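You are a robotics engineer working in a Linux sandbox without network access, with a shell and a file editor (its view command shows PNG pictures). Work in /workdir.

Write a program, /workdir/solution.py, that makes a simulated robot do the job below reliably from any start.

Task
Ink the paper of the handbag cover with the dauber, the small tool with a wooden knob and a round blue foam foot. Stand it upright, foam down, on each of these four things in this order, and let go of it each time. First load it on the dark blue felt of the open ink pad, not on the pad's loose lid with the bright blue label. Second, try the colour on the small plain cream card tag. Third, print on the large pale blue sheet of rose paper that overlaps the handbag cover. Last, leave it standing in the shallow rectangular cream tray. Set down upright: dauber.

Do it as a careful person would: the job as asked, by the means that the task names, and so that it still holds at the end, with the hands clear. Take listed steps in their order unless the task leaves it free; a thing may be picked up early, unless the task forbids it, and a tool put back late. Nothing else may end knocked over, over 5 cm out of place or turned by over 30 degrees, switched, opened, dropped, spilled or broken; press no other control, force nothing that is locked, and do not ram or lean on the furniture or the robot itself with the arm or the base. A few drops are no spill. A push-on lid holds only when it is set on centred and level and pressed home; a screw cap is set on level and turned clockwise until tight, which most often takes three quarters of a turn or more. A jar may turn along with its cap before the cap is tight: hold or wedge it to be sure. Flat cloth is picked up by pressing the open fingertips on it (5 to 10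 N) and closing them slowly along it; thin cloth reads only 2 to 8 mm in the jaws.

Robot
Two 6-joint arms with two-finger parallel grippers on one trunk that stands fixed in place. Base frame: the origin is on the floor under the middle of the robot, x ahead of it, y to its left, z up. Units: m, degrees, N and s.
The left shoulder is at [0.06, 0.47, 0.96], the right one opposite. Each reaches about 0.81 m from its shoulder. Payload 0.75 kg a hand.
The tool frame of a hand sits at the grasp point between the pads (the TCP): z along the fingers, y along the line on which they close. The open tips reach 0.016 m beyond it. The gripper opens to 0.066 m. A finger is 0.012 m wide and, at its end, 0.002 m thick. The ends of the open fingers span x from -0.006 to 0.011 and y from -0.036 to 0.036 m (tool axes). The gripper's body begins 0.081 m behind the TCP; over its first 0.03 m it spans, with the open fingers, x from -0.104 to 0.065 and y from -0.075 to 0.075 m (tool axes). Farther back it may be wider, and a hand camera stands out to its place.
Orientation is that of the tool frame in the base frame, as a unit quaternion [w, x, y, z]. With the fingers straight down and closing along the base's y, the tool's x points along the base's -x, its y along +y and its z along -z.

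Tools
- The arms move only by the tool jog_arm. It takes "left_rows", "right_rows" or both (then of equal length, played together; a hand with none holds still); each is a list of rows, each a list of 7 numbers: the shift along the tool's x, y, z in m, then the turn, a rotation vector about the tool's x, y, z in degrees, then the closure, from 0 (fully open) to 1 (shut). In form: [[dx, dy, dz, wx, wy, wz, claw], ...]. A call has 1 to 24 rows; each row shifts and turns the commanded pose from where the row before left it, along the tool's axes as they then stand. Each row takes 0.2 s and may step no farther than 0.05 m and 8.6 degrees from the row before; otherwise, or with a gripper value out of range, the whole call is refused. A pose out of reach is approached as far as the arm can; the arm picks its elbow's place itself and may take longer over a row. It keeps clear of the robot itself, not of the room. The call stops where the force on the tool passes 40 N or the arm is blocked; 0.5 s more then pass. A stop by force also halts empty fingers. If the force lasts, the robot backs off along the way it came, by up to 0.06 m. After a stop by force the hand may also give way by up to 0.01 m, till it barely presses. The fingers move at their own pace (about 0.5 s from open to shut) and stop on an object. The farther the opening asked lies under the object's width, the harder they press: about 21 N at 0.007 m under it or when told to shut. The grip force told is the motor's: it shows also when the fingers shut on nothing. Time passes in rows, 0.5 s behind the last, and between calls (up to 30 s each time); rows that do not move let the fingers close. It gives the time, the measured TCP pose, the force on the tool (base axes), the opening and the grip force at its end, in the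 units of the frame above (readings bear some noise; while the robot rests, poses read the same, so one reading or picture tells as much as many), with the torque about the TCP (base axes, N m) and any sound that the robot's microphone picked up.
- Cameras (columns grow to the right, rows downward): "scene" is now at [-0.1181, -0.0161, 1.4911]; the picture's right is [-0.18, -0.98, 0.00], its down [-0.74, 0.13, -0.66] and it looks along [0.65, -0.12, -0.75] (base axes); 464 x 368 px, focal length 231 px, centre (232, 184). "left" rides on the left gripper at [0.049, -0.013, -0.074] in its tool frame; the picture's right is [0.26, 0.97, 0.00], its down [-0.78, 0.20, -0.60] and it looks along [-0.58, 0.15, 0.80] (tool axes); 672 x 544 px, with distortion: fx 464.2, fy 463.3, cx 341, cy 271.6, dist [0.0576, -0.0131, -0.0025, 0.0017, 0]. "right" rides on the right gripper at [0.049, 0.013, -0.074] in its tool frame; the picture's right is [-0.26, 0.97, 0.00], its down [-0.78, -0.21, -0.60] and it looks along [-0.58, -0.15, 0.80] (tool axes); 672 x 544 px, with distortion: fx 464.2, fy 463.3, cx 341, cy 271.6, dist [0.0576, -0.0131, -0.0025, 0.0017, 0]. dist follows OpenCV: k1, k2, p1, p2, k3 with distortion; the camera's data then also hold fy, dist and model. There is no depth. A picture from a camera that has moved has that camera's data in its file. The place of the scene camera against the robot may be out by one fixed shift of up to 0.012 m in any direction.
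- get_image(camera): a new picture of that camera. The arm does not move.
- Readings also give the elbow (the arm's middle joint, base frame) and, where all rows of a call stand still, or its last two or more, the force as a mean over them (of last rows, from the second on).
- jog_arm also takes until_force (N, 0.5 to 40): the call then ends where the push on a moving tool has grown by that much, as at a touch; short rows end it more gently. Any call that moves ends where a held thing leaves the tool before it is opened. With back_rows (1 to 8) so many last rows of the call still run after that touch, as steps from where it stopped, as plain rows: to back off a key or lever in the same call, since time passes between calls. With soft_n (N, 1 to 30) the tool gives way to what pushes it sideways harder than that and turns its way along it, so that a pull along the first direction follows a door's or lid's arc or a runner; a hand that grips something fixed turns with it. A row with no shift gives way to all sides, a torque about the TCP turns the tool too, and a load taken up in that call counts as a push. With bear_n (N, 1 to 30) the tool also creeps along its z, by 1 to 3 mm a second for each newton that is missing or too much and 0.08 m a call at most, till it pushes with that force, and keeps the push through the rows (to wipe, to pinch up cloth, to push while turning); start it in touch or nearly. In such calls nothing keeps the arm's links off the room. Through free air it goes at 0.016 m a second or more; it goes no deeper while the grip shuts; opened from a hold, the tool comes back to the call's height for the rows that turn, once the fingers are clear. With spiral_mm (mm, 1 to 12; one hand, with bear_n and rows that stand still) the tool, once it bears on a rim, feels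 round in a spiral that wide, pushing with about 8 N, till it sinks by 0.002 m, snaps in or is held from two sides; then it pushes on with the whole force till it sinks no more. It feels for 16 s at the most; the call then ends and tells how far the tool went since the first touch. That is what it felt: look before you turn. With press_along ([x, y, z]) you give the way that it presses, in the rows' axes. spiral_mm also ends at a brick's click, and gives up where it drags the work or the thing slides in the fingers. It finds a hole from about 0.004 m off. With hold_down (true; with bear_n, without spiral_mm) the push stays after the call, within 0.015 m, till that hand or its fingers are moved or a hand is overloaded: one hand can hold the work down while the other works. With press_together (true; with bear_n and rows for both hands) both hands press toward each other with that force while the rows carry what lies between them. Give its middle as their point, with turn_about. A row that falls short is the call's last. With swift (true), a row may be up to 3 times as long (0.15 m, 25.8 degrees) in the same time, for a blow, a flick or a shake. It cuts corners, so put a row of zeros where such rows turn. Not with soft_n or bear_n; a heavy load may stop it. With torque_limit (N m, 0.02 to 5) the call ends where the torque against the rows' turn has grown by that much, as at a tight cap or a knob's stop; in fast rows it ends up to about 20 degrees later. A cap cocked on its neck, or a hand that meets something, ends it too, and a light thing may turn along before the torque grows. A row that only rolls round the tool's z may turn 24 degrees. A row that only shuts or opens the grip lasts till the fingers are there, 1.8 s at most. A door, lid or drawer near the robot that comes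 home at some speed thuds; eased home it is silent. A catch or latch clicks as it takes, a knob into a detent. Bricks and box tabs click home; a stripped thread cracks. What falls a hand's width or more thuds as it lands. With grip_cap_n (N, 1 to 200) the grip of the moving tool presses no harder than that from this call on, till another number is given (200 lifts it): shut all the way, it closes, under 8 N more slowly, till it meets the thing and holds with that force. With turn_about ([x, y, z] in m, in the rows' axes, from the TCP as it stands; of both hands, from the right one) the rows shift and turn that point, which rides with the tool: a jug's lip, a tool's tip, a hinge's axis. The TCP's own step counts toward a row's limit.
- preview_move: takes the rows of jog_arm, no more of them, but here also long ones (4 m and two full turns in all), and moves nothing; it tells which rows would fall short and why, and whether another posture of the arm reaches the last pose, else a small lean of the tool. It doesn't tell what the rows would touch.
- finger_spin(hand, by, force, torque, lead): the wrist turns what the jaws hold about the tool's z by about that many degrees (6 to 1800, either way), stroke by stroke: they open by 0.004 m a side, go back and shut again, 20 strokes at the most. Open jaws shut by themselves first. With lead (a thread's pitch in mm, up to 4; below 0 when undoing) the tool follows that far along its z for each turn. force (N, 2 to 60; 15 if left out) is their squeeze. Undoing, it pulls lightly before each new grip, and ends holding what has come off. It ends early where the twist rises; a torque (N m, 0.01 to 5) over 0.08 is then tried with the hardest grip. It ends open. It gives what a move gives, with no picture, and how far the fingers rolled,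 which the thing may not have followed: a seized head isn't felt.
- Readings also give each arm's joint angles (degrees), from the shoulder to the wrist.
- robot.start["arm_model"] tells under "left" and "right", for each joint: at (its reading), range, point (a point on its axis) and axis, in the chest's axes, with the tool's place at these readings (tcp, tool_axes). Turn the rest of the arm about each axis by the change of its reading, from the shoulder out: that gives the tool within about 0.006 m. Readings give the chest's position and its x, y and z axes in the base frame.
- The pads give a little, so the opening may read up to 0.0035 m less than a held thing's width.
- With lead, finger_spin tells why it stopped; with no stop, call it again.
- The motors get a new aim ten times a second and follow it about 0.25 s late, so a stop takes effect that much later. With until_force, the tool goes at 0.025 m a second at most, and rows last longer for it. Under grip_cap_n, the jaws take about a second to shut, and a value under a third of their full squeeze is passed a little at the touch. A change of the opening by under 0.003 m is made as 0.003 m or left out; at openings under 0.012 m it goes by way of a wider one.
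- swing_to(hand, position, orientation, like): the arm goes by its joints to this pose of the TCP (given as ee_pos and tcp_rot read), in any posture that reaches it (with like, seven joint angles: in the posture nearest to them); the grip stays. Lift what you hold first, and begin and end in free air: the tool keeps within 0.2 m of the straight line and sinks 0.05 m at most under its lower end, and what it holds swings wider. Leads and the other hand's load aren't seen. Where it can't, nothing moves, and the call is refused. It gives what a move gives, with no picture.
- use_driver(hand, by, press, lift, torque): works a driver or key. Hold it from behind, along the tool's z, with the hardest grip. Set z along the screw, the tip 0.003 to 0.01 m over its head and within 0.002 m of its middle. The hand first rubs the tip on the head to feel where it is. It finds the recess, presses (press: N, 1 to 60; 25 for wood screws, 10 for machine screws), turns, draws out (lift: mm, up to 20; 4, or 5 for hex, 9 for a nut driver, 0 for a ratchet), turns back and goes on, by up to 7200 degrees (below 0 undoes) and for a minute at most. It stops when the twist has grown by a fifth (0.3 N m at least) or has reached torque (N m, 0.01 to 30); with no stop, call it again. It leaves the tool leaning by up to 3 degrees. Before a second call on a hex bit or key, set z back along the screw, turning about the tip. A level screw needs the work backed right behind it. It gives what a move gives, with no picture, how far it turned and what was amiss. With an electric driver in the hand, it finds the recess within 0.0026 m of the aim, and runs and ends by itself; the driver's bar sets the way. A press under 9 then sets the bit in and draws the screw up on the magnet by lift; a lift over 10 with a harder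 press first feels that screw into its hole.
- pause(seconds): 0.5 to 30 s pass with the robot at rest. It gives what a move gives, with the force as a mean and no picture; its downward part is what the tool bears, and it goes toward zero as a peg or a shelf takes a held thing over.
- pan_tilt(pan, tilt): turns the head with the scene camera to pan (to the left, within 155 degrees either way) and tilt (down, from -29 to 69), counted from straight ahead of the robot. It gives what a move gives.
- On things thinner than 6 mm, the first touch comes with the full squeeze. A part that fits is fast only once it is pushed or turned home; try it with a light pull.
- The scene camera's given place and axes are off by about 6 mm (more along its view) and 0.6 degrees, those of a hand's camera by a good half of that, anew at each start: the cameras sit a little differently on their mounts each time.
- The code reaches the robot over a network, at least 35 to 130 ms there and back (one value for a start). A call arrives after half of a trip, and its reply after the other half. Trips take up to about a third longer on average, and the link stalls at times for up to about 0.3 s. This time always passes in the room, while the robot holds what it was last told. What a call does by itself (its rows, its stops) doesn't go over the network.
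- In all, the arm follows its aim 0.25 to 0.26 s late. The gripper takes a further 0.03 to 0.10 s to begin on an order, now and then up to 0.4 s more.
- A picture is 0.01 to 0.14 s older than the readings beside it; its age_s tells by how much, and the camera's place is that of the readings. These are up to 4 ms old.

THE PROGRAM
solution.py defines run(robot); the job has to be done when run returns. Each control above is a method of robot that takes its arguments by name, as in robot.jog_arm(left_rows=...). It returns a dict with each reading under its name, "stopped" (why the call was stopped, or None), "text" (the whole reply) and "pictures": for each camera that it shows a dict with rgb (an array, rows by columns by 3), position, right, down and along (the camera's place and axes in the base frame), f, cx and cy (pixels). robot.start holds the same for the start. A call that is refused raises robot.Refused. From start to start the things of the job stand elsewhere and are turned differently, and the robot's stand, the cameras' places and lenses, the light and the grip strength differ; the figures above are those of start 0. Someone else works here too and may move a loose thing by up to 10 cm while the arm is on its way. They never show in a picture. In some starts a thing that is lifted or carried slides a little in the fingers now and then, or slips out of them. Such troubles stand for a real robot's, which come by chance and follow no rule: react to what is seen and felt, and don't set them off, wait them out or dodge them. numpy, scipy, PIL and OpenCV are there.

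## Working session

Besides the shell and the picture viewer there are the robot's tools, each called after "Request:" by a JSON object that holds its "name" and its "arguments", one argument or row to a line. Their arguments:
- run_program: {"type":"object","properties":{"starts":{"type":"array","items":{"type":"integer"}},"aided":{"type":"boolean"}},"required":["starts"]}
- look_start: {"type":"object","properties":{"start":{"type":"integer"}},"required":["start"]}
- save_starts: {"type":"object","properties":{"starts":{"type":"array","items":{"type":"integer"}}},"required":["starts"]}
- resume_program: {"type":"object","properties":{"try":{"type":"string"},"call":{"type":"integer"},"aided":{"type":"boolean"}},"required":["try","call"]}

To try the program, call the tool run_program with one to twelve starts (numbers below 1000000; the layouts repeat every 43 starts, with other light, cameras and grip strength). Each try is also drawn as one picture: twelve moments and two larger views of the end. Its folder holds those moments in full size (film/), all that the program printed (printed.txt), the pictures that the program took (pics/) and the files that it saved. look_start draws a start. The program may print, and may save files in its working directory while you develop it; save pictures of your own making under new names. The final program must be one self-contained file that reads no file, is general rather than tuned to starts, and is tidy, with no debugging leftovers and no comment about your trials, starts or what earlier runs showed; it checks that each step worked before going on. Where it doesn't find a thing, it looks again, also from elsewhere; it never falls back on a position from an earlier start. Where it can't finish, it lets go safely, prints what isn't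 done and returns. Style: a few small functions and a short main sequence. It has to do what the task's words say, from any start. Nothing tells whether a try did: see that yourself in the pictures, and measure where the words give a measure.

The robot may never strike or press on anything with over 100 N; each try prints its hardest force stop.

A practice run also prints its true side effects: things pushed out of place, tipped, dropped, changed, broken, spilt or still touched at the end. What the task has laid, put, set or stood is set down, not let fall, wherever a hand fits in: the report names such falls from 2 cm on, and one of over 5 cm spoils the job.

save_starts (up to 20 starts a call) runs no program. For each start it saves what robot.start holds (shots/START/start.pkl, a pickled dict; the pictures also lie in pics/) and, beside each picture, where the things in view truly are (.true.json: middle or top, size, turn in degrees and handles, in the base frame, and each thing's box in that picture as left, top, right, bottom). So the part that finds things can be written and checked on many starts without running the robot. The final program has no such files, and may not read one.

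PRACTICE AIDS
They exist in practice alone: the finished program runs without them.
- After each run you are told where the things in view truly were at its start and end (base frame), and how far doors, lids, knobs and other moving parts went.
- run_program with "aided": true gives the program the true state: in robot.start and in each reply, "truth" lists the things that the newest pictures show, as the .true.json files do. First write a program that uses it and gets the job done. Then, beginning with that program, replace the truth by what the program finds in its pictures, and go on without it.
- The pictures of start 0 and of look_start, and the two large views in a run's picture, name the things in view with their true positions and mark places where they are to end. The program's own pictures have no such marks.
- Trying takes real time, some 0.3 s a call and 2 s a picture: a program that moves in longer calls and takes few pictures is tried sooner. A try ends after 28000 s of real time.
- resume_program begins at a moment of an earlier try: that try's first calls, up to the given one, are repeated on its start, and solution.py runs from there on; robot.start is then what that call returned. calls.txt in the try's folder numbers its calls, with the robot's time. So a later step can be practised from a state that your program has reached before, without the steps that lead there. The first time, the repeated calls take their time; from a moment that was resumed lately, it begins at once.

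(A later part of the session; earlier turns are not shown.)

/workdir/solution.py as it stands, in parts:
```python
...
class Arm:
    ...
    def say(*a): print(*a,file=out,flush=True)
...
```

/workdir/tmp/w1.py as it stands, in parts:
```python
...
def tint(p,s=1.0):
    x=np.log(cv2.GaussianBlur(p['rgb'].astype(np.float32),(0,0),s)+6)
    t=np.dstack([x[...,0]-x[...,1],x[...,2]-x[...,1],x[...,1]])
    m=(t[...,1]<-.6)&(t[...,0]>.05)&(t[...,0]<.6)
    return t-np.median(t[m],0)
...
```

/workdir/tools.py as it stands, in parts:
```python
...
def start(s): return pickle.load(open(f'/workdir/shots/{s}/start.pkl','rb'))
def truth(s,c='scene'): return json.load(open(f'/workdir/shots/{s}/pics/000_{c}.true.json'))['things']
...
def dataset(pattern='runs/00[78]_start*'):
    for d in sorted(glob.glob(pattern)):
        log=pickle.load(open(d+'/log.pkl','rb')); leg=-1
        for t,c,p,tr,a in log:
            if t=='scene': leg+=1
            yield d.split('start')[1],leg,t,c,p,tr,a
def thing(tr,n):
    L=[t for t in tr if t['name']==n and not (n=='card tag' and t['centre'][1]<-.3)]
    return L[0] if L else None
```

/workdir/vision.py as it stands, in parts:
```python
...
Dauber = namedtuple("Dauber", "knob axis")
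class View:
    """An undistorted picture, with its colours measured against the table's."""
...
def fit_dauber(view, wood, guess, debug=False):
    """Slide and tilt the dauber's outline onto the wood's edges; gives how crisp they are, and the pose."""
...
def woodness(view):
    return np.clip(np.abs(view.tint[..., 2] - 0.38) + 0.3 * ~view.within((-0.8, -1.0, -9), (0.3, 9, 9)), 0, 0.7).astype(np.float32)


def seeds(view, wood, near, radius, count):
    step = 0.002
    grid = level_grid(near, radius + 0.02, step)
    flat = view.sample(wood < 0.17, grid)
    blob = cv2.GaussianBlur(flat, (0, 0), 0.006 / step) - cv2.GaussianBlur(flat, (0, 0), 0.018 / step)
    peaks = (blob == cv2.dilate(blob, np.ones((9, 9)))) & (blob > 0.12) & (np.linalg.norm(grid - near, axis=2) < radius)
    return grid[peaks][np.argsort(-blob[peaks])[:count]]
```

```bash
cd /workdir; cat > tmp/t_d3.py <<'E'
import sys,time; sys.path.insert(0,'/workdir'); sys.path.insert(0,'/workdir/tmp')
from tools import *
import vision as V
items=[(f'd{d[0]}.{d[1]}',d[4],d[5]) for d in dataset() if d[2]=='scene' and d[1] in(0,1)]+[(s,start(s)['pictures']['scene'],truth(s)) for s in range(10,30)]
for s,p,tr in items:
    d=thing(tr,'ink dauber')
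    if d is None: continue
    T=np.array(d['centre'])+[0,0,.02]; t=time.time()
    v=V.View(p); w=V.woodness(v)
    S=V.seeds(v,w,np.array([.3,0,.803]),.52,20)
    fits=[V.fit_dauber(v,w,V.Dauber(k,V.UP)) for k in S]
    o=np.argsort([-f[0] for f in fits])[:4]
    print(s,len(S),' '.join('%.2f(#%d %dmm)'%(fits[i][0],i,1000*np.linalg.norm((fits[i][1].knob-T)[:2])) for i in o),round(time.time()-t,1))
E
python tmp/t_d3.py
```

```text
d10.0 20 0.78(#0 8mm) 0.78(#1 14mm) 0.56(#19 419mm) 0.56(#9 419mm) 0.8
d10.1 20 0.79(#3 24mm) 0.78(#1 22mm) 0.53(#14 235mm) 0.50(#10 233mm) 0.8
d9.0 20 0.84(#2 3mm) 0.84(#7 10mm) 0.49(#4 92mm) 0.46(#10 541mm) 0.7
d9.1 20 0.74(#5 99mm) 0.73(#6 20mm) 0.72(#4 59mm) 0.58(#18 332mm) 0.8
d0.0 20 0.87(#3 10mm) 0.81(#2 11mm) 0.68(#0 173mm) 0.51(#12 113mm) 0.8
d0.1 20 0.76(#3 12mm) 0.74(#14 14mm) 0.68(#1 212mm) 0.51(#10 432mm) 0.8
d1.0 20 0.77(#1 17mm) 0.66(#0 6mm) 0.63(#3 173mm) 0.53(#7 85mm) 0.8
d1.1 20 0.73(#1 22mm) 0.71(#2 23mm) 0.59(#0 166mm) 0.52(#5 359mm) 0.8
d12.0 20 0.78(#1 17mm) 0.76(#2 22mm) 0.62(#3 134mm) 0.60(#9 131mm) 0.8
d12.1 20 0.77(#3 21mm) 0.76(#2 20mm) 0.62(#8 286mm) 0.62(#1 268mm) 0.8
d2.0 20 0.88(#0 8mm) 0.76(#1 6mm) 0.55(#11 196mm) 0.49(#2 195mm) 0.8
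d2.1 20 0.80(#1 9mm) 0.78(#0 9mm) 0.47(#12 441mm) 0.45(#14 172mm) 0.8
d3.0 20 0.86(#2 20mm) 0.85(#0 22mm) 0.45(#4 194mm) 0.44(#1 194mm) 0.8
d3.1 20 0.80(#1 20mm) 0.80(#2 20mm) 0.55(#8 189mm) 0.48(#7 137mm) 0.8
d4.0 20 0.85(#1 12mm) 0.74(#2 9mm) 0.58(#4 79mm) 0.53(#16 79mm) 0.8
d4.1 20 0.72(#2 9mm) 0.72(#1 8mm) 0.49(#13 308mm) 0.46(#16 157mm) 0.8
d5.0 20 0.83(#1 6mm) 0.79(#4 3mm) 0.57(#3 219mm) 0.52(#15 206mm) 0.8
d5.1 20 0.76(#2 18mm) 0.75(#3 14mm) 0.57(#0 142mm) 0.43(#10 165mm) 0.8
d7.0 20 0.82(#1 15mm) 0.79(#3 16mm) 0.65(#7 159mm) 0.64(#2 160mm) 0.8
d7.1 20 0.78(#1 17mm) 0.77(#5 17mm) 0.66(#14 245mm) 0.65(#0 246mm) 0.8
10 20 0.79(#0 6mm) 0.77(#1 13mm) 0.52(#2 123mm) 0.51(#9 474mm) 0.8
11 20 0.90(#1 18mm) 0.89(#3 20mm) 0.68(#4 158mm) 0.60(#10 159mm) 0.8
12 20 0.79(#1 17mm) 0.77(#2 20mm) 0.62(#3 135mm) 0.56(#10 122mm) 0.8
13 20 0.87(#3 3mm) 0.85(#4 3mm) 0.83(#16 5mm) 0.66(#1 140mm) 0.8
14 20 0.82(#2 10mm) 0.77(#1 5mm) 0.69(#0 150mm) 0.68(#13 149mm) 0.8
15 20 0.78(#1 17mm) 0.72(#0 12mm) 0.54(#12 161mm) 0.50(#8 162mm) 0.8
16 20 0.68(#2 17mm) 0.67(#4 16mm) 0.58(#0 209mm) 0.58(#9 210mm) 0.8
17 20 0.85(#0 14mm) 0.78(#4 12mm) 0.52(#8 603mm) 0.51(#13 556mm) 0.8
18 20 0.80(#4 20mm) 0.79(#2 20mm) 0.43(#11 75mm) 0.41(#15 263mm) 0.8
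19 20 0.89(#10 8mm) 0.88(#2 11mm) 0.62(#3 207mm) 0.60(#18 200mm) 0.8
20 20 0.81(#0 15mm) 0.73(#2 8mm) 0.62(#1 120mm) 0.47(#6 132mm) 0.8
21 20 0.87(#6 13mm) 0.86(#1 15mm) 0.60(#14 197mm) 0.60(#15 145mm) 0.8
22 20 0.91(#2 11mm) 0.87(#0 8mm) 0.65(#16 88mm) 0.62(#11 90mm) 0.8
23 20 0.86(#4 20mm) 0.86(#3 21mm) 0.85(#2 19mm) 0.48(#0 210mm) 0.8
24 20 0.90(#3 1mm) 0.85(#1 7mm) 0.76(#15 164mm) 0.76(#2 164mm) 0.8
25 20 0.92(#0 14mm) 0.90(#1 14mm) 0.55(#9 159mm) 0.55(#5 160mm) 0.8
26 20 0.87(#4 6mm) 0.83(#1 5mm) 0.67(#0 177mm) 0.67(#9 178mm) 0.8
27 20 0.77(#17 6mm) 0.75(#7 15mm) 0.70(#1 195mm) 0.61(#12 182mm) 0.8
28 20 0.95(#2 22mm) 0.94(#1 23mm) 0.75(#0 125mm) 0.60(#11 127mm) 0.8
29 20 0.86(#3 2mm) 0.79(#1 6mm) 0.70(#6 211mm) 0.64(#7 259mm) 0.8
```

```bash
cd /workdir
cat > core.py <<'E'
"""Stand the dauber on the ink pad, the tag, the rose paper and in the tray, in that order."""
from collections import namedtuple

import cv2
import numpy as np
from scipy.optimize import minimize
from scipy.spatial.transform import Rotation

UP = np.array([0.0, 0.0, 1.0])
TABLE = 0.75
KNOB = 0.053
CARRY = TABLE + KNOB + 0.045
MIDDLE = np.array([0.38, 0.0, TABLE])
LEANS = (35, 42, 49)
RING = np.array([[np.cos(a), np.sin(a), 0] for a in np.radians(np.arange(0, 360, 10))])
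# The dauber's wooden part as (height over the foam's sole, radius).
PROFILE = np.array([[6, 16.2], [12, 16.2], [17, 6.8], [29, 6.2], [47, 11.6], [57, 12.6], [66, 6.5]]) / 1000
# Corners of a finger in tool axes; y counts from its inner face.
FINGER = np.array([[-6, 0, 17], [11, 0, 17], [11, 5, 17], [24, 45, -35], [-50, 0, -40], [28, 0, -45], [-30, 50, -40]]) / 1000

# size: the rectangle that is seen; rim, floor: heights of that outline and of the standing surface;
# low, high: bounds on log(red / green), log(green) and log(blue / green), counted from the table's.
Kind = namedtuple("Kind", "size rim floor low high")
KINDS = {
    "pad": Kind((0.080, 0.072), 0.012, 0.012, (-2.0, -1.5, 0.80), (-0.52, -0.03, 2.0)),
    "tag": Kind((0.090, 0.050), 0.000, 0.000, (-0.32, -0.45, 0.46), (-0.08, 0.85, 0.78)),
    "paper": Kind((0.210, 0.148), 0.001, 0.001, (-0.62, -0.25, 0.66), (-0.20, 2.00, 1.15)),
    "tray": Kind((0.128, 0.088), 0.025, 0.003, (-0.36, -0.65, 0.46), (-0.08, 2.00, 0.85)),
    "table": Kind((0.080, 0.080), 0.000, 0.000, (-0.20, -1.00, -0.5), (0.30, 1.00, 0.20)),
}
Spot = namedtuple("Spot", "pos angle share")
Dauber = namedtuple("Dauber", "knob axis")


class Trouble(Exception):
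    """A step did not work out."""


def turn(vector):
    return cv2.Rodrigues(np.asarray(vector, float))[0]


def turn_between(first, second):
    return Rotation.from_matrix(second @ first.T).as_rotvec()


def apart(first, second):
    return np.linalg.norm((first - second)[..., :2], axis=-1)


def at_height(pos, height):
    return np.r_[pos[:2], height]


def level(vector):
    return at_height(vector, 0) / np.hypot(*vector[:2])


# ---------------------------------------------------------------- seeing

class View:
    """An undistorted picture, with its colours measured against the table's."""

    def __init__(self, picture, arm=None):
        self.origin, self.focal = np.array(picture["position"]), picture["f"]
        lens = np.array([[self.focal, 0, picture["cx"]], [0, picture.get("fy", self.focal), picture["cy"]], [0, 0, 1]])
        self.matrix = lens @ np.array([picture["right"], picture["down"], picture["along"]])
        rgb = cv2.undistort(picture["rgb"], lens, np.array(picture.get("dist", [0.0] * 5)))
        red, green, blue = cv2.split(np.log(cv2.GaussianBlur(rgb.astype(np.float32), (0, 0), self.focal / 500) + 6))
        self.tint = np.dstack([red - green, green, blue - green])
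        ochre = self.within((0.05, 0, -3), (0.6, 9, -0.6))
        self.tint -= np.median(self.tint[ochre], axis=0) if ochre.any() else 0
        self.unlike_wood = np.minimum(np.abs(self.tint[..., 2] - 0.38), 0.7)
        self.unlike_wood[~self.within((-0.8, -1.0, -9), (0.3, 9, 9))] = 0.5
        self.hidden = (rgb.max(axis=2) == 0).astype(np.uint8)
        if arm:
            for side in (1, -1):
                self.hide(arm.pos + (FINGER + [0, arm.width / 2, 0]) * [1, side, 1] @ arm.axes.T)
            if arm.holding():
                self.hide(arm.pos + 0.015 * RING)

    def within(self, low, high):
        return np.all((self.tint > low) & (self.tint < high), axis=2)

    def project(self, points):
        pixels = (points - self.origin) @ self.matrix.T
        return pixels[..., :2] / np.maximum(pixels[..., 2:], 1e-3)

    def hide(self, points):
        cv2.fillConvexPoly(self.hidden, cv2.convexHull(self.project(points.reshape(-1, 3)).astype(np.int32)), 1)

    def sample(self, image, points):
        return cv2.remap(image.astype(np.float32), self.project(points).astype(np.float32), None, cv2.INTER_LINEAR)


def level_grid(centre, radius, step):
    x, y = np.meshgrid(*[np.arange(-int(radius / step), int(radius / step) + 1) * step] * 2)
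    return centre + np.dstack([x, y, 0 * x])


def beyond(offsets, size, angle):
    """How far offsets from a turned rectangle's middle lie outside it."""
    along = offsets[..., 0] * np.cos(angle) + offsets[..., 1] * np.sin(angle)
    across = offsets[..., 1] * np.cos(angle) - offsets[..., 0] * np.sin(angle)
    return np.maximum(np.abs(along) - size[0] / 2, np.abs(across) - size[1] / 2)


def find_spot(view, name, near, radius, least=0.25, angle=None):
    """Match a thing's rectangle to its colour within a radius of a place; what is hidden has no say."""
    kind, step = KINDS[name], 0.001 + radius / 150
    table = view.within(KINDS["table"].low, KINDS["table"].high)
    unsure = (view.hidden > 0) | (view.unlike_wood < 0.15) | view.within((-0.5, -9, 0.2), (0.1, -0.45, 1.0))
    votes = np.where(view.within(kind.low, kind.high) & (view.hidden == 0), 1, np.where(unsure & ~table, 0, -1))
    half = np.hypot(*kind.size) / 2 + 0.02
    grid = level_grid(near + UP * (kind.rim - kind.floor), radius + half, step)
    votes, far = view.sample(votes, grid), apart(grid, near) / radius
    matches = []
    for angle in np.radians(np.arange(0, 180, 6)) if angle is None else angle + np.radians([-6, -3, 0, 3, 6]):
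        outside = beyond(level_grid(0, half, step), kind.size, angle)
        inner = np.clip(0.5 - outside / 0.012, 0, 1)
        around = 4.0 * ((outside > 0.010) & (outside < 0.017) & (name != "table"))
        share = (cv2.filter2D(votes, -1, inner) - cv2.filter2D(np.maximum(votes, 0), -1, around)) / inner.sum()
        rank = np.where(far < 1, share - 0.05 * far ** 2, -np.inf)
        at = np.unravel_index(rank.argmax(), rank.shape)
        matches.append((rank[at], Spot(at_height(grid[at], near[2]), angle, share[at])))
    spot = max(matches, key=lambda match: match[0])[1]
    seen = np.abs(votes[beyond(grid - spot.pos, kind.size, spot.angle) < 0]).mean()
    return spot if spot.share > max(least, 0.5 * seen - 0.1) else None


def rings(dauber):
    """The circles that bound the wooden part, one for each corner of its profile."""
    across = np.linalg.svd(dauber.axis[None])[2][1:]
    return dauber.knob + (PROFILE[:, :1, None] - KNOB) * dauber.axis + PROFILE[:, 1:, None] * (RING[:, :2] @ across)


def fit_dauber(view, guess):
    """Slide and tilt the dauber's outline onto the wood's edges; gives how well it fits, and the pose."""
    middle = guess.knob - 0.015 * guess.axis
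    zoom = np.linalg.norm(middle - view.origin) / view.focal / 0.0004
    shift = 128 - zoom * view.project(middle)
    patch = cv2.warpAffine(view.unlike_wood, np.c_[zoom * np.eye(2), shift], (256, 256), borderValue=0.4)
    ray = (guess.knob - view.origin) / (guess.knob - view.origin)[2]

    def pose(x):
        return Dauber(guess.knob + 0.004 * np.r_[x[:2], 0] + 0.008 * x[2] * ray, turn(0.07 * np.r_[x[3:], 0]) @ guess.axis)

    def outline(x):
        mask = np.zeros(patch.shape, np.uint8)
        pixels = ((zoom * view.project(rings(pose(x))) + shift) * 16).astype(np.int32)
        for k in range(len(pixels) - 1):
            cv2.fillConvexPoly(mask, cv2.convexHull(pixels[k:k + 2].reshape(-1, 2)), 1, shift=4)
        return mask

    x, blur = np.zeros(5), max(3.0, 1.5 * zoom)
    wood = np.clip((0.19 - patch) / 0.06, -1, 1)
    for evidence in (wood / 6000, (cv2.GaussianBlur(patch, (0, 0), blur) - patch) / 50 / blur):
        x = minimize(lambda x: 0.004 * x[2:] @ x[2:] - cv2.sumElems(evidence * outline(x))[0], x, method="Nelder-Mead",
                     options={"initial_simplex": np.vstack([x, x + np.eye(5)]), "xatol": 0.05, "fatol": 0.001}).x
    mask = outline(x)
    rim = mask > cv2.erode(mask, None)
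    if not rim.any():
        return 0, guess
    outward = -np.array(np.gradient(cv2.GaussianBlur(mask.astype(np.float32), (0, 0), 2)))[:, rim]
    rise = np.array(np.gradient(cv2.GaussianBlur(patch, (0, 0), blur / 3)))[:, rim]
    crisp = np.clip((rise * outward).sum(axis=0) / (np.hypot(*outward) + 1e-6) * blur / 0.1, 0, 1).mean()
    return crisp * (wood[mask > 0] > 0).mean() - 0.01 * x[2:] @ x[2:], pose(x)


def dauber_fits(view, near, radius):
    """Fits to the knob-sized patches of wood within a radius of a place, the best first."""
    step = 0.002
    grid = level_grid(near, radius + 0.02, step)
    wood = view.sample(view.unlike_wood < 0.17, grid)
    blob = cv2.GaussianBlur(wood, (0, 0), 0.006 / step) - cv2.GaussianBlur(wood, (0, 0), 0.018 / step)
    peaks = (blob == cv2.dilate(blob, np.ones((9, 9)))) & (blob > 0.12) & (apart(grid, near) < radius)
    knobs = grid[peaks][np.argsort(-blob[peaks])[:int(3 + 40 * radius)]]
    return sorted((fit_dauber(view, Dauber(knob, UP)) for knob in knobs), key=lambda fit: -fit[0])


def find_dauber(view, near, radius):
    return next((dauber for quality, dauber in dauber_fits(view, near, radius) if quality > 0.68), None)


# ---------------------------------------------------------------- moving

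def tool_axes(heading, lean):
    """Fingers leaning toward a heading (degrees); the camera is on top for a positive lean."""
    return turn(UP * np.radians(heading)) @ turn([0, -np.radians(lean), 0]) @ np.diag([1.0, -1.0, -1.0])


class Arm:
    def __init__(self, robot, name):
        self.robot, self.name = robot, name
        self.side = 1 if name == "right" else -1
        self.model = {key: np.array(value, float) for key, value in robot.start["arm_model"][name].items()}
        self.chest = np.array(robot.start["chest position"])
        self.shoulder = self.chest + self.model["point"][1]
        self.home = np.array([0.36, -0.52 * self.side, 1.0])
        self.lag = np.zeros((2, 7))
        self.closure = 0.0
        self.read(robot.start)
        self.aim = self.pos, self.axes

    def read(self, reply):
        self.pos = np.array(reply[self.name + "_ee_pos"])
        self.axes = Rotation.from_quat(np.roll(reply[self.name + "_tcp_rot"], -1)).as_matrix()
        self.joints = np.array(reply[self.name + "_joint angles"])
        self.force = np.array(reply[self.name + "_force"])
        self.width = reply[self.name + "_gripper_width"]

    def look(self):
        return View(self.robot.get_image(camera=self.name)["pictures"][self.name], self)

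    def holding(self):
        return self.closure == 1 and self.width > 0.007

    def forward(self, joints):
        """Tool position, tool axes and Jacobian (per degree) at these joint angles."""
        spin, shift, hinges, pivots = np.eye(3), self.chest, [], []
        for axis, point, angle in zip(self.model["axis"], self.model["point"], joints - self.model["at"]):
            hinges.append(spin @ axis)
            pivots.append(shift + spin @ point)
            spin = spin @ turn(axis * np.radians(angle))
            shift = pivots[-1] - spin @ point
        pos = shift + spin @ self.model["tcp"]
        jacobian = np.radians(np.hstack([np.cross(hinges, pos - np.array(pivots)), hinges]).T)
        return pos, spin @ self.model["tool_axes"].T, jacobian

    def inverse(self, pos, axes, joints):
        """The joint angles near the given ones that reach a pose, or None."""
        for _ in range(40):
            at, facing, jacobian = self.forward(joints)
            miss = np.r_[pos - at, turn_between(facing, axes)]
            if np.abs(miss).max() < 1e-4:
                low, high = self.model["range"].T
                return joints if np.all((joints > low - 0.1) & (joints < high + 0.1)) else None
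            step = np.linalg.lstsq(jacobian, miss, rcond=1e-6)[0]
            joints = joints + step / max(1, np.abs(step).max() / 15)
        return None

    def posture(self, pos, axes):
        """Elbow-up joint angles for a pose, or None."""
        wrist = pos - 0.2 * axes[:, 2] - self.shoulder
        bearing = np.arctan2(wrist[1], wrist[0])
        bend = 2 * np.degrees(np.arccos(min(np.linalg.norm(wrist) / 0.606, 1)))
        pitch = bend / 2 - np.degrees(np.arctan2(wrist[2], np.hypot(*wrist[:2])))
        forearm = turn(UP * bearing) @ turn([0, np.radians(pitch), 0])
        a, b, c = Rotation.from_matrix(forearm.T @ axes @ turn([0, -np.pi / 2, 0])).as_euler("XYX", degrees=True)
        guess = [self.side * np.degrees(bearing), 78.7 + pitch - bend, 0, bend + 11.3, self.side * a, b, self.side * c]
        return self.inverse(pos, axes, np.array(guess)) if bend > 10 else None

    def facing(self, pos, lean):
        """Tool axes for work at a place: turned inward, the more so the nearer it is."""
        dx, dy = pos[:2] - self.shoulder[:2]
        inward = np.interp(np.hypot(dx, dy), [0.25, 0.6], [70, 20])
        return tool_axes(np.degrees(np.arctan2(dy, dx)) + self.side * inward, lean)

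    def reaches(self, place, lean):
        pos = at_height(place, CARRY) + 0.02 * level(place - self.shoulder)
        return self.posture(pos, self.facing(pos, lean)) is not None

    def swing(self, pos, axes):
        joints = self.posture(pos, axes)
        if joints is None:
            raise Trouble("a place is out of reach")
        quaternion = np.roll(Rotation.from_matrix(axes).as_quat(), 1)
        self.read(self.robot.swing_to(hand=self.name, position=list(pos), orientation=list(quaternion), like=list(joints)))
        self.aim = pos, axes

    def play(self, aims):
        rows = []
        for pos, axes in aims:
            at, facing = self.aim
            shift, spin = pos - at, turn_between(facing, axes)
            count = int(max(np.linalg.norm(shift) / 0.048, np.linalg.norm(spin) / 0.145)) + 1
            for k in range(count):
                here = turn(spin * k / count) @ facing
                rows.append([*(shift @ here / count), *np.degrees(spin @ here / count), self.closure])
            self.aim = pos, axes
        for first in range(0, len(rows), 24):
            reply = self.robot.jog_arm(**{self.name + "_rows": rows[first:first + 24]})
            self.read(reply)
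            if reply["stopped"]:
                self.aim = self.pos, self.axes
                raise Trouble(reply["stopped"])

    def move(self, pos, axes=None, speed=0.12):
        """Go along a straight line, leading each joint by the lag that it has shown in that direction."""
        axes = self.axes if axes is None else axes
        shift, spin = pos - self.pos, turn_between(self.axes, axes)
        count = int(max(np.linalg.norm(shift) / (0.2 * speed), np.linalg.norm(spin) / 0.1)) + 1
        joints = self.inverse(self.pos, self.axes, self.joints)
        aimed = self.inverse(*self.aim, joints)
        lag = np.zeros(7) if aimed is None else joints - aimed
        aims, run = [], np.zeros(7)
        for k in range(1, count + 1):
            ahead = self.inverse(self.pos + shift * k / count, turn(spin * k / count) @ self.axes, joints)
            if ahead is None:
                raise Trouble("a place is out of reach")
            step = ahead - joints
            run = np.where(run * step > 0, run + step, step)
            lag = np.where(np.abs(run) > 0.1, np.where(run > 0, *self.lag), lag)
            aims.append(self.forward(ahead - lag)[:2])
            joints = ahead
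        self.play(aims)
        seen = np.clip(self.joints - (joints - lag), -4, 4) * [1, 1, 0, 1, 0, 0, 0]
        self.lag[0] = np.where(run > 0.3, seen, self.lag[0])
        self.lag[1] = np.where(run < -0.3, seen, self.lag[1])

    def settle(self, pos, axes=None, speed=0.06, tolerance=0.003):
        """Move, and make up for what the joints fall short."""
        for _ in range(3):
            self.move(pos, axes, speed)
            if np.linalg.norm(self.pos - pos) < tolerance:
                break

    def travel(self, pos, axes):
        """Go to a pose over the top of the things on the table."""
        if apart(self.pos, pos) > 0.08:
            if self.pos[2] < 0.88:
                self.move(at_height(self.pos, 0.92))
            self.move(at_height(pos, max(pos[2], 0.92)), axes, 0.2)
        self.move(pos, axes)

    def park(self):
        if np.linalg.norm(self.pos - self.home) > 0.05:
            self.travel(self.home, self.facing(self.home, LEANS[0]))

    def grip(self, width):
        self.closure = float(np.clip(1 - width / 0.066, 0, 1))
        self.play([self.aim] * 3)

    def wake(self):
        """Turn the camera to the top, out of the scene camera's way, and feel the joints' lag both ways."""
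        self.swing(self.home, self.facing(self.home, LEANS[0]))
        self.move(self.home + [0.08, 0.1 * self.side, -0.05])
        self.move(self.home)

    def lower_to_touch(self, lowest):
        """Step down until the surface bears on what is held."""
        free = np.inf
        while self.aim[0][2] > lowest - 0.02 and self.pos[2] > lowest:
            self.play([(self.aim[0] - 0.003 * UP, self.aim[1])] * 3)
            free = self.force[2] if free == np.inf else free
            if self.force[2] > free + 6:
                return
        raise Trouble("no surface was felt")


# ---------------------------------------------------------------- the job

class Job:
    def __init__(self, robot):
        self.robot = robot
        self.arms = [Arm(robot, "left"), Arm(robot, "right")]
        self.places, self.dauber, self.sole = {}, None, None

    def use(self, arm):
        for other in self.arms:
            if other is not arm:
                other.park()
        return arm

    def scene(self):
        self.use(None)
        return View(self.robot.get_image(camera="scene")["pictures"]["scene"])

    def views(self, places):
        """Hand pictures from above: of the given places, then of the whole table."""
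        sweep = [np.array([x, y, TABLE]) for y in (-0.45, -0.27, -0.09, 0.09, 0.27, 0.45) for x in (0.33, 0.5, 0.66)]
        for place in [*places, *sweep]:
            arm = self.use(min(self.arms, key=lambda arm: apart(arm.shoulder, place)))
            axes = arm.facing(place, LEANS[0])
            pos = at_height(place, 0.96) - 0.08 * level(axes[:, 2])
            if arm.posture(pos, axes) is not None:
                arm.grip(0.066)
                arm.travel(pos, axes)
                yield arm.look(), place

    def locate(self, name):
        floor = TABLE + KINDS[name].floor
        spot = find_spot(self.scene(), name, at_height(MIDDLE - [0.08, 0, 0], floor), 0.52)
        if spot is None:
            spots = (find_spot(view, name, at_height(place, floor), 0.2, 0.5) for view, place in self.views([]))
            spot = next(filter(None, spots), None)
        if spot is None:
            raise Trouble(f"the {name} was not found")
        self.places[name] = spot.pos

    def locate_dauber(self):
        fits = dauber_fits(self.scene(), at_height(MIDDLE - [0.08, 0, 0], TABLE + KNOB), 0.52)
        for view, place in self.views([dauber.knob for _, dauber in fits[:4]]):
            self.dauber = find_dauber(view, at_height(place, TABLE + KNOB), 0.2)
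            if self.dauber:
                return
        raise Trouble("the dauber was not found")

    def plan(self, name):
        """The hand, its lean and where it takes the dauber: to the thing, or to the table for the other hand."""
        for goal, place in ((name, self.places[name]), ("table", MIDDLE)):
            for lean in LEANS:
                for arm in sorted(self.arms, key=lambda arm: apart(arm.shoulder, place) + apart(arm.pos, self.dauber.knob) / 2):
                    if arm.reaches(self.dauber.knob, lean) and arm.reaches(place, lean):
                        return self.use(arm), lean, goal
        raise Trouble("the dauber is out of reach")

    def pick(self, arm, lean):
        """Close in on the knob along the fingers, looking again at each stop, then grip and lift."""
        arm.grip(0.05)
        for back in (0.11, 0.045):
            for _ in range(3):
                last, axes = self.dauber.knob, arm.facing(self.dauber.knob, lean)
                arm.travel(last - back * axes[:, 2], axes)
                self.dauber = find_dauber(arm.look(), last, 0.15)
                if self.dauber is None:
                    raise Trouble("the dauber is not where it was")
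                if apart(self.dauber.knob, last) < back / 4:
                    break
        arm.settle(self.dauber.knob, axes)
        self.sole = (self.dauber.knob - arm.pos) @ arm.axes * [1, 0, 1] - KNOB * self.dauber.axis @ arm.axes
        self.dauber = None
        arm.grip(0)
        if not 0.014 < arm.width < 0.028:
            raise Trouble("the knob is not in the fingers")
        arm.settle(at_height(arm.pos, CARRY), axes, tolerance=0.006)

    def carry(self, arm, lean, name):
        """Bring the dauber up to a thing until the hand camera shows it just ahead."""
        shortfalls = [0.05, 0.12, -0.02]
        for _ in range(6):
            last = self.places[name]
            axes = arm.facing(last, lean)
            pos = at_height(last, CARRY) - shortfalls[0] * level(axes[:, 2])
            arm.move(np.maximum(pos, [0.23, -1, 0]), axes)
            spot = find_spot(arm.look(), name, last, 0.05 if name == "table" else 0.14)
            if spot and apart(spot.pos, last) < 0.045 and shortfalls[0] == 0.05:
                return spot
            if spot:
                self.places[name], shortfalls = spot.pos, [0.05, 0.12, -0.02]
            else:
                shortfalls = np.roll(shortfalls, -1)
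        del self.places[name]
        raise Trouble(f"the {name} is not where it was")

    def set_down(self, arm, lean, name, spot):
        """Centre the foam over a spot, lower it until it bears, let go and draw back."""
        axes = arm.facing(spot.pos, lean)
        stand = spot.pos - axes @ self.sole
        for height in (CARRY, stand[2] + 0.022):
            arm.settle(at_height(stand, height), axes, tolerance=0.005)
            if name != "table":
                spot = find_spot(arm.look(), name, spot.pos, 0.015, -1, spot.angle)
                if spot is None:
                    raise Trouble(f"the {name} is not under the dauber")
                stand = spot.pos - axes @ self.sole
        if apart(arm.pos, stand) > 0.002:
            arm.settle(at_height(stand, arm.pos[2]), axes)
        arm.lower_to_touch(stand[2] - 0.025)
        self.dauber = Dauber(arm.pos, UP)
        arm.grip(0.05)
        arm.move(arm.pos - 0.11 * axes[:, 2], axes, 0.08)

    def stands_on(self, arm, name):
        view = arm.look()
        self.dauber = find_dauber(view, self.dauber.knob, 0.04)
        if self.dauber is None or name == "table":
            return False
        sole = self.dauber.knob - KNOB * self.dauber.axis
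        view.hide(rings(self.dauber))
        spot = find_spot(view, name, sole, 0.05)
        if spot is None:
            return False
        self.places[name] = at_height(spot.pos, TABLE + KINDS[name].floor)
        return beyond(sole - spot.pos, KINDS[name].size, spot.angle) < -0.014 and apart(sole, spot.pos) < 0.03

    def try_step(self, name):
        """Move the dauber once; tells whether it now stands on the thing."""
        if name not in self.places:
            self.locate(name)
        if self.dauber is None:
            self.locate_dauber()
        arm, lean, goal = self.plan(name)
        self.places["table"] = MIDDLE
        self.pick(arm, lean)
        self.set_down(arm, lean, goal, self.carry(arm, lean, goal))
        return self.stands_on(arm, goal)


def run(robot):
    job = Job(robot)
    for arm in job.arms:
        arm.wake()
    view = job.scene()
    todo = ["pad", "tag", "paper", "tray"]
    for name in todo:
        spot = find_spot(view, name, at_height(MIDDLE - [0.08, 0, 0], TABLE + KINDS[name].floor), 0.52)
        if spot:
            job.places[name] = spot.pos
    for _ in range(9):
        try:
            if job.try_step(todo[0]):
                todo.pop(0)
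        except (Trouble, robot.Refused) as trouble:
            print(f"On the way to the {todo[0]}: {trouble}")
            break
        if not todo:
            break
    job.use(None)
    print(f"Not done: {', '.join(todo)}" if todo else "Done")
E
cat > devwrap.py <<'E'


# ======== development logging only ========
import pickle as _pk, traceback as _tb, time as _tm
_LOG=[]; _S={'t':0,'truth':None,'out':None,'tag':''}
def _say(*a): print('%6.1f'%_S['t'],*a,file=_S['out'],flush=True)
def _f(x):
    if isinstance(x,np.ndarray) and x.shape==(3,): return '('+' '.join('%.0f'%(v*1000) for v in x)+')'
    if isinstance(x,np.ndarray): return '.'
    if isinstance(x,Arm): return x.name
    if isinstance(x,tuple): return '['+' '.join(_f(v) for v in x)+']'
    if isinstance(x,(float,np.floating)): return '%.3f'%x
    if isinstance(x,(View,Job)): return ''
    return str(x)
def _true(n):
    for t in _S['truth'] or []:
        if t['name']==n and 'centre' in t and not(n=='card tag' and t['centre'][1]<-.3): return t
_NM={'pad':'ink pad','tag':'card tag','paper':'rose paper','tray':'scrap tray'}
class _R:
    def __init__(s,r): s.r=r; s.start=r.start; s.Refused=r.Refused
    def __getattr__(s,n):
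        def f(**k):
            o=getattr(s.r,n)(**k)
            _S['t']=o.get('time_s',_S['t'])
            if n=='get_image':
                _S['truth']=o.get('truth'); _S['pic']=o['pictures'][k['camera']]
                _LOG.append([k['camera'],_S['pic'],_S['truth'],None,[]])
                d=_true('ink dauber'); _say('PIC',len(_LOG)-1,k['camera'],'true dauber',(_f(np.array(d['centre'])),d['tilt']) if d else '')
            if o.get('stopped'): _say('STOPPED',o['text'][:300])
            if 'sound' in o.get('text','').lower(): _say('SOUND',[l for l in o['text'].split('\n') if 'sound' in l.lower()])
            return o
        return f
def _wrap(o,n,kind):
    g=o[n] if isinstance(o,dict) else getattr(o,n)
    def f(*a,**k):
        if kind=='step': _say('>>',n,*map(_f,a))
        r=g(*a,**k)
        if kind=='see':
            _say('  ',n,*map(_f,a),'->',_f(r) if n!='dauber_fits' else ' '.join(_f(x) for x in r[:2])); _LOG[-1][4].append((n,[x for x in a[1:]],tuple(r) if isinstance(r,tuple) else [(q,tuple(d)) for q,d in r] if r else None))
        if kind=='arm':
            A=a[0]; _say('  ',A.name,n,_f(a[1]) if len(a)>1 else '','at',_f(A.pos),'err',_f(A.pos-a[1]) if n=='move' else '','F',A.force,'w',A.width,np.round(A.lag[:,[0,1,3]].ravel(),1) if n=='move' else '')
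        if kind=='look': _LOG[-1][3]=(a[0].pos,a[0].axes,a[0].width,a[0].holding())
        if n=='stands_on':
            d=_true('ink dauber'); t=_true(_NM.get(a[2]))
            e=_f(np.array(d['centre'])-t['centre']) if d and t else ''
            _say('RESULT',a[2],r,e,d['tilt'] if d else ''); _S.setdefault('res',[]).append(f"{a[2]}:{int(r)}{e}")
        return r
    if isinstance(o,dict): o[n]=f
    else: setattr(o,n,f)
for _n in('find_spot','dauber_fits'): _wrap(globals(),_n,'see')
for _n in('move','grip','lower_to_touch','swing'): _wrap(Arm,_n,'arm')
_wrap(Arm,'look','look')
for _n in [n for n in vars(Job) if not n.startswith('_') and n not in('use','views')]: _wrap(Job,_n,'step')
_run=run
def run(robot):
    _S['out']=open('out.txt','w'); _S['res']=[]; _LOG.clear()
    try: _run(_R(robot))
    except Exception: _say(_tb.format_exc()); print('CRASH',_tb.format_exc()[-400:])
    finally:
        print(' '.join(_S['res']),'t',_S['t'])
        _pk.dump([(c,p,tr,a,[(n,[tuple(x) if isinstance(x,tuple) else x for x in ar],r) for n,ar,r in L]) for c,p,tr,a,L in _LOG],open('log.pkl','wb'))
E
cat core.py devwrap.py > solution.py; python -c "import solution"
```

```text
(no output)
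```

Request:
{"name": "run_program", "arguments": {
  "starts": [6],
  "aided": true
}}

```text
start 6: the program ran to its end; ended at 267 s after 232 calls; force stops 0; side effects: dauber tipped; picture: runs/009_start6/film.png
truly, at the start (base frame, m): ink dauber middle [0.561, -0.244, 0.783], turned -3.0 degrees; ink pad middle [0.341, -0.164, 0.756], turned -115.0 degrees; card tag middle [0.286, 0.182, 0.75], turned -155.0 degrees; rose paper middle [0.568, 0.147, 0.751], its own corners [[0.452, 0.203, 0.75], [0.477, 0.057, 0.75], [0.684, 0.092, 0.75], [0.659, 0.238, 0.751]], 100% lying open; scrap tray top [0.295, -0.332, 0.753], turned -83.0 degrees; card tag middle [0.51, -0.65, 0.75], turned -81.0 degrees
truly, at the end (base frame, m): ink pad middle [0.341, -0.164, 0.756], turned -115.0 degrees; card tag middle [0.286, 0.182, 0.75], turned -155.0 degrees; rose paper middle [0.568, 0.147, 0.751], its own corners [[0.451, 0.201, 0.75], [0.478, 0.056, 0.75], [0.684, 0.094, 0.75], [0.658, 0.239, 0.751]], 100% lying open; scrap tray top [0.295, -0.332, 0.753], turned -83.0 degrees; card tag middle [0.515, -0.485, 0.75], turned -84.0 degrees; scrap tray middle [0.295, -0.332, 0.762], turned 5.0 degrees; card tag middle [0.51, -0.65, 0.75], turned -81.0 degrees; eraser middle [0.545, -0.405, 0.756], turned -20.0 degrees; bare handbag cover middle [0.53, 0.676, 0.75], turned -92.0 degrees; handbag cover top strip middle [0.56, 0.35, 0.758], turned to 97.9 degrees (shut 90.0, open 0.0); bone folder middle [0.485, -0.284, 0.753], turned -76.0 degrees; bare handbag cover spine middle [0.532, 0.74, 0.75], turned to 0.0 degrees (shut 90.0, open 0.0); emery board middle [0.625, 0.456, 0.751], turned -89.0 degrees; green card leaf middle [0.66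, -0.522, 0.764], turned to 158.0 degrees (shut 180.0, open 0.0); rubber stamp middle [0.59, -0.325, 0.763], turned -78.0 degrees; handbag cover back panel middle [0.569, 0.297, 0.757], turned to -7.9 degrees (shut 90.0, open 0.0)
truly, parts that move: bare handbag cover spine turns from 90 (shut) to 0 (open) degrees: 0 at the start, 0 to 0 on the way, 0 at the end; handbag cover back panel turns from 90 (shut) to 0 (open) degrees: -7.8 at the start, -7.9 to -7.8 on the way, -7.9 at the end; bare handbag cover back panel turns from 90 (shut) to 0 (open) degrees: 0 at the start, 0 to 0 on the way, 0 at the end; handbag cover spine turns from 90 (shut) to 0 (open) degrees: -0.4 at the start, -0.4 to -0.3 on the way, -0.3 at the end; green card leaf turns from 180 (shut) to 0 (open) degrees: 158 at the start, 158 to 158 on the way, 158 at the end; brayer roller turns from 0 (shut) to 360 (open) degrees: 0 at the start, 0 to 0 on the way, 0 at the end; yellow card leaf turns from 180 (shut) to 0 (open) degrees: 158 at the start, 158 to 158 on the way, 158 at the end; handbag cover top strip turns from 90 (shut) to 0 (open) degrees: 97.9 at the start, 97.9 to 97.9 on the way, 97.9 at the end
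On the way to the tray: the dauber was not found
Not done: tray
pad:1(8 -1 39) tag:1(2 3 33) paper:1(-2 10 33) table:0 t 267.2
```

```bash
cd /workdir; grep -n "RESULT paper" runs/009_start6/out.txt; awk '/RESULT paper/{f=1} f' runs/009_start6/out.txt | cut -c1-190 | head -75
```

```text
125: 123.7 RESULT paper True (-2 10 33) 0
 123.7 RESULT paper True (-2 10 33) 0
 123.7 >> try_step  tray
 123.7 >> plan  tray
 123.7 >> pick  left 35
 125.4    left grip 0.050 at (526 204 878) err  F [15.9 -7.4 -7. ] w 0.0504 
 126.2    left move (525 202 878) at (524 204 878) err (-1 2 -0) F [17.5 -8.1 -4.4] w 0.0504 [-0.2  0.5 -0.8  0.4  3.   0.7]
 126.2 PIC 21 left true dauber ('(566 157 784)', 0)
 126.2    dauber_fits  (563 152 788) 0.150 -> [0.932 [(563 151 788) (16 -16 1000)]] [-0.060 [(495 261 787) (203 56 978)]]
 127.5    left move (547 172 824) at (546 171 825) err (-1 -1 1) F [-13.4   7.4   5.2] w 0.0504 [ 0.   0.4 -0.8  0.4  3.   0.5]
 127.5 PIC 22 left true dauber ('(566 157 784)', 0)
 127.5    dauber_fits  (563 151 788) 0.150 -> [0.922 [(564 152 792) (16 -14 1000)]]
 129.1    left move (564 152 792) at (564 153 791) err (-1 1 -1) F [-15.7   9.2   5.9] w 0.0504 [-0.1  0.5 -0.8  0.4  3.   0.2]
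 130.4    left grip 0 at (565 152 791) err  F [-8.4  5.6  5.7] w 0.0186 
 132.0    left move (565 152 848) at (563 152 845) err (-2 0 -3) F [-2.2  0.3 -9.9] w 0.0186 [-0.1  0.5 -0.8  0.4  3.2  0.3]
 132.0 >> carry  left 35 table
 134.7    left move (372 49 848) at (371 53 850) err (-0 3 2) F [ 13.8 -12.7  -6.2] w 0.0186 [-0.4  0.5 -0.2  0.4  2.7  0.3]
 134.7 PIC 23 left true dauber ('(374 54 842)', 1)
 134.7    find_spot  table (380 0 750) 0.050 -> [(341 -31 750) 0.209 0.907]
 136.2    left move (336 19 848) at (333 21 847) err (-3 2 -1) F [-8.7 12.4  3.9] w 0.0186 [-0.2  0.3 -0.2  0.4  2.7  1.1]
 136.2 PIC 24 left true dauber ('(336 21 840)', 1)
 136.2    find_spot  table (341 -31 750) 0.050 -> [(300 -59 750) 0.105 0.893]
 137.5    left move (299 -9 848) at (301 -10 850) err (3 -1 2) F [-9.1 14.5  1.3] w 0.0186 [-0.4  0.3 -0.2  0.4  2.7  0.8]
 137.5 PIC 25 left true dauber ('(304 -10 843)', 2)
 137.5    find_spot  table (300 -59 750) 0.050 -> [(260 -88 750) 0.105 0.906]
 139.1    left move (261 -38 848) at (261 -38 850) err (0 -0 2) F [-7.8 14.8  2.2] w 0.0186 [-0.4  0.2 -0.2  0.4  2.7  0.6]
 139.1 PIC 26 left true dauber ('(263 -39 843)', 1)
 139.1    find_spot  table (260 -88 750) 0.050 -> [(225 -113 750) 0.000 0.879]
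 139.1 >> set_down  left 35 table [(225 -113 750) 0.000 0.879]
 141.3    left move (225 -112 848) at (223 -111 846) err (-2 1 -2) F [-6.5 19.9  2.8] w 0.0186 [-0.3  0.2 -0.2  0.4  2.7  1.1]
 142.5    left move (225 -112 824) at (230 -115 827) err (4 -2 3) F [-4.3  9.4  4.9] w 0.0186 [-0.3  0.4 -0.2  0.4  2.7  1.1]
 143.3    left move (225 -112 824) at (226 -113 823) err (0 -1 -1) F [  8.6 -19.5  -7.5] w 0.0186 [-0.3  0.4 -0.7  0.4  2.7  1.1]
 151.4    left lower_to_touch 0.777 at (225 -116 824) err  F [ 2.5 -4.6  5. ] w 0.0186 
 153.6    left grip 0.050 at (224 -116 824) err  F [-1.7  3.2  0.3] w 0.0497 
 155.6    left move (229 -53 914) at (232 -50 909) err (3 3 -5) F [  7.1 -18.4  -3.6] w 0.0497 [-0.3  0.4 -0.3 -0.2  3.   1.1]
 155.6 >> stands_on  left table
 155.6 PIC 27 left true dauber ('(206 -200 764)', 94)
 155.6    dauber_fits  (225 -116 824) 0.040 -> [0.029 [(190 -123 816) (-18 37 999)]] [-0.018 [(189 -114 826) (114 -129 985)]]
 155.6 RESULT table False  94
 155.6 >> try_step  tray
 155.6 >> locate_dauber 
 155.6 >> scene 
 159.5    left move (360 520 1000) at (362 516 1004) err (2 -4 4) F [-8.4 -6.  -4. ] w 0.0497 [-0.3 -0.3 -0.3  0.6  3.   1. ]
 160.3    left move (360 520 1000) at (360 520 999) err (-0 -0 -1) F [ 1.6 -0.1  5.3] w 0.0497 [-0.3 -0.3 -0.3  0.7  3.   1. ]
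 160.3 PIC 28 scene true dauber ('(206 -200 764)', 94)
 160.3    dauber_fits  (300 0 803) 0.520 -> [0.591 [(271 207 804) (-56 10 998)]] [0.571 [(627 -343 811) (164 14 986)]]
 163.2    left grip 0.066 at (360 519 998) err  F [-0.1 -2.7 -0.8] w 0.0658 
 165.7    left move (297 283 960) at (297 282 960) err (1 -1 -0) F [-11.8   5.2  -0.6] w 0.0658 [-0.1 -0.  -0.3  0.7  3.   0.6]
 166.5    left move (297 283 960) at (297 283 966) err (1 1 7) F [14.4 -4.4 -0.1] w 0.0658 [-0.1 -0.  -0.4  0.7  3.   0.6]
 166.5 PIC 29 left true dauber ('(206 -200 764)', 94)
 166.5    dauber_fits  (271 207 803) 0.200 -> [0.051 [(295 368 802) (12 36 999)]]
 169.3    left move (360 520 1000) at (359 521 1000) err (-1 1 -0) F [-10.8  -7.4  -1.9] w 0.0658 [-0.1  0.1 -0.4  0.5  3.   0.5]
 170.1    left move (360 520 1000) at (359 519 1006) err (-1 -1 6) F [12.2  9.1  2.2] w 0.0658 [-0.1  0.1 -0.4  0.5  3.   0.5]
 171.4    right grip 0.066 at (362 -521 999) err  F [-2.2  2.5 -2.1] w 0.0655 
 173.4    right move (562 -389 960) at (561 -385 956) err (-1 4 -4) F [-15.4  -0.9  -0.9] w 0.0655 [-0.3  0.2 -0.2  0.2  2.2  0.9]
 174.2    right move (562 -389 960) at (561 -388 956) err (-1 2 -4) F [18.5  1.  -0.6] w 0.0655 [-0.3  0.2 -0.2  0.2  2.6  0.9]
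 174.2 PIC 30 right true dauber 
 174.2    dauber_fits  (627 -343 803) 0.200 -> [0.367 [(581 -335 824) (-135 161 978)]] [0.357 [(581 -333 820) (-147 190 971)]]
 176.7    right move (360 -520 1000) at (362 -520 1006) err (2 0 6) F [13.  -6.5  1.5] w 0.0655 [-0.3  0.2 -0.5  0.5  1.7  0.9]
 177.4    right move (360 -520 1000) at (358 -521 999) err (-2 -1 -1) F [1.7 0.7 6.6] w 0.0655 [-0.3 -0.1 -0.1  0.2  1.7  0.9]
 178.6    left grip 0.066 at (357 518 1006) err  F [ 6.9  6.6 -0.1] w 0.0658 
 181.0    left move (317 226 960) at (317 229 959) err (0 3 -1) F [-11.5   5.8   0.3] w 0.0658 [-0.4  0.2 -0.4  0.5  3.   0.5]
 181.7    left move (317 226 960) at (316 226 959) err (-1 -0 -1) F [-11.7   7.6  -0.5] w 0.0658 [-0.1  0.2 -0.4  0.5  3.   0.5]
 181.7 PIC 31 left true dauber 
 181.7    dauber_fits  (301 147 803) 0.200 -> [0.062 [(307 315 797) (-70 -15 997)]]
 183.0    left grip 0.066 at (317 225 960) err  F [-10.    6.4  -1.3] w 0.0658 
 183.9    left move (317 225 960) at (316 225 965) err (-1 1 5) F [15.2 -6.4 -0.6] w 0.0658 [-0.1  0.2 -0.4  0.5  3.   0.5]
 183.9 PIC 32 left true dauber 
 183.9    dauber_fits  (301 146 803) 0.200 -> [0.055 [(309 295 803) (103 -34 994)]]
 186.4    left move (360 520 1000) at (358 519 1002) err (-2 -1 2) F [-9.3 -7.3 -6.4] w 0.0658 [-0.1 -0.6 -0.4  0.5  3.   1.1]
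 187.1    left move (360 520 1000) at (361 523 1000) err (1 3 0) F [-10.4  -7.5  -5.5] w 0.0658 [-0.1 -0.3 -0.4  0.5  3.   0.7]
 188.3    right grip 0.066 at (357 -521 997) err  F [-1.6  0.4  2.3] w 0.0655 
 189.8    right move (304 -526 960) at (308 -527 961) err (4 -2 1) F [2.4 1.5 3.4] w 0.0655 [-0.3  0.4 -0.9  0.4  1.7  0.9]
 189.8 PIC 33 right true dauber 
 189.8    dauber_fits  (330 -450 803) 0.200 -> [0.132 [(235 -583 800) (124 -40 992)]] [0.129 [(235 -584 799) (118 -55 991)]]
 191.2    right grip 0.066 at (307 -528 960) err  F [1.1 1.4 4.3] w 0.0655 
```

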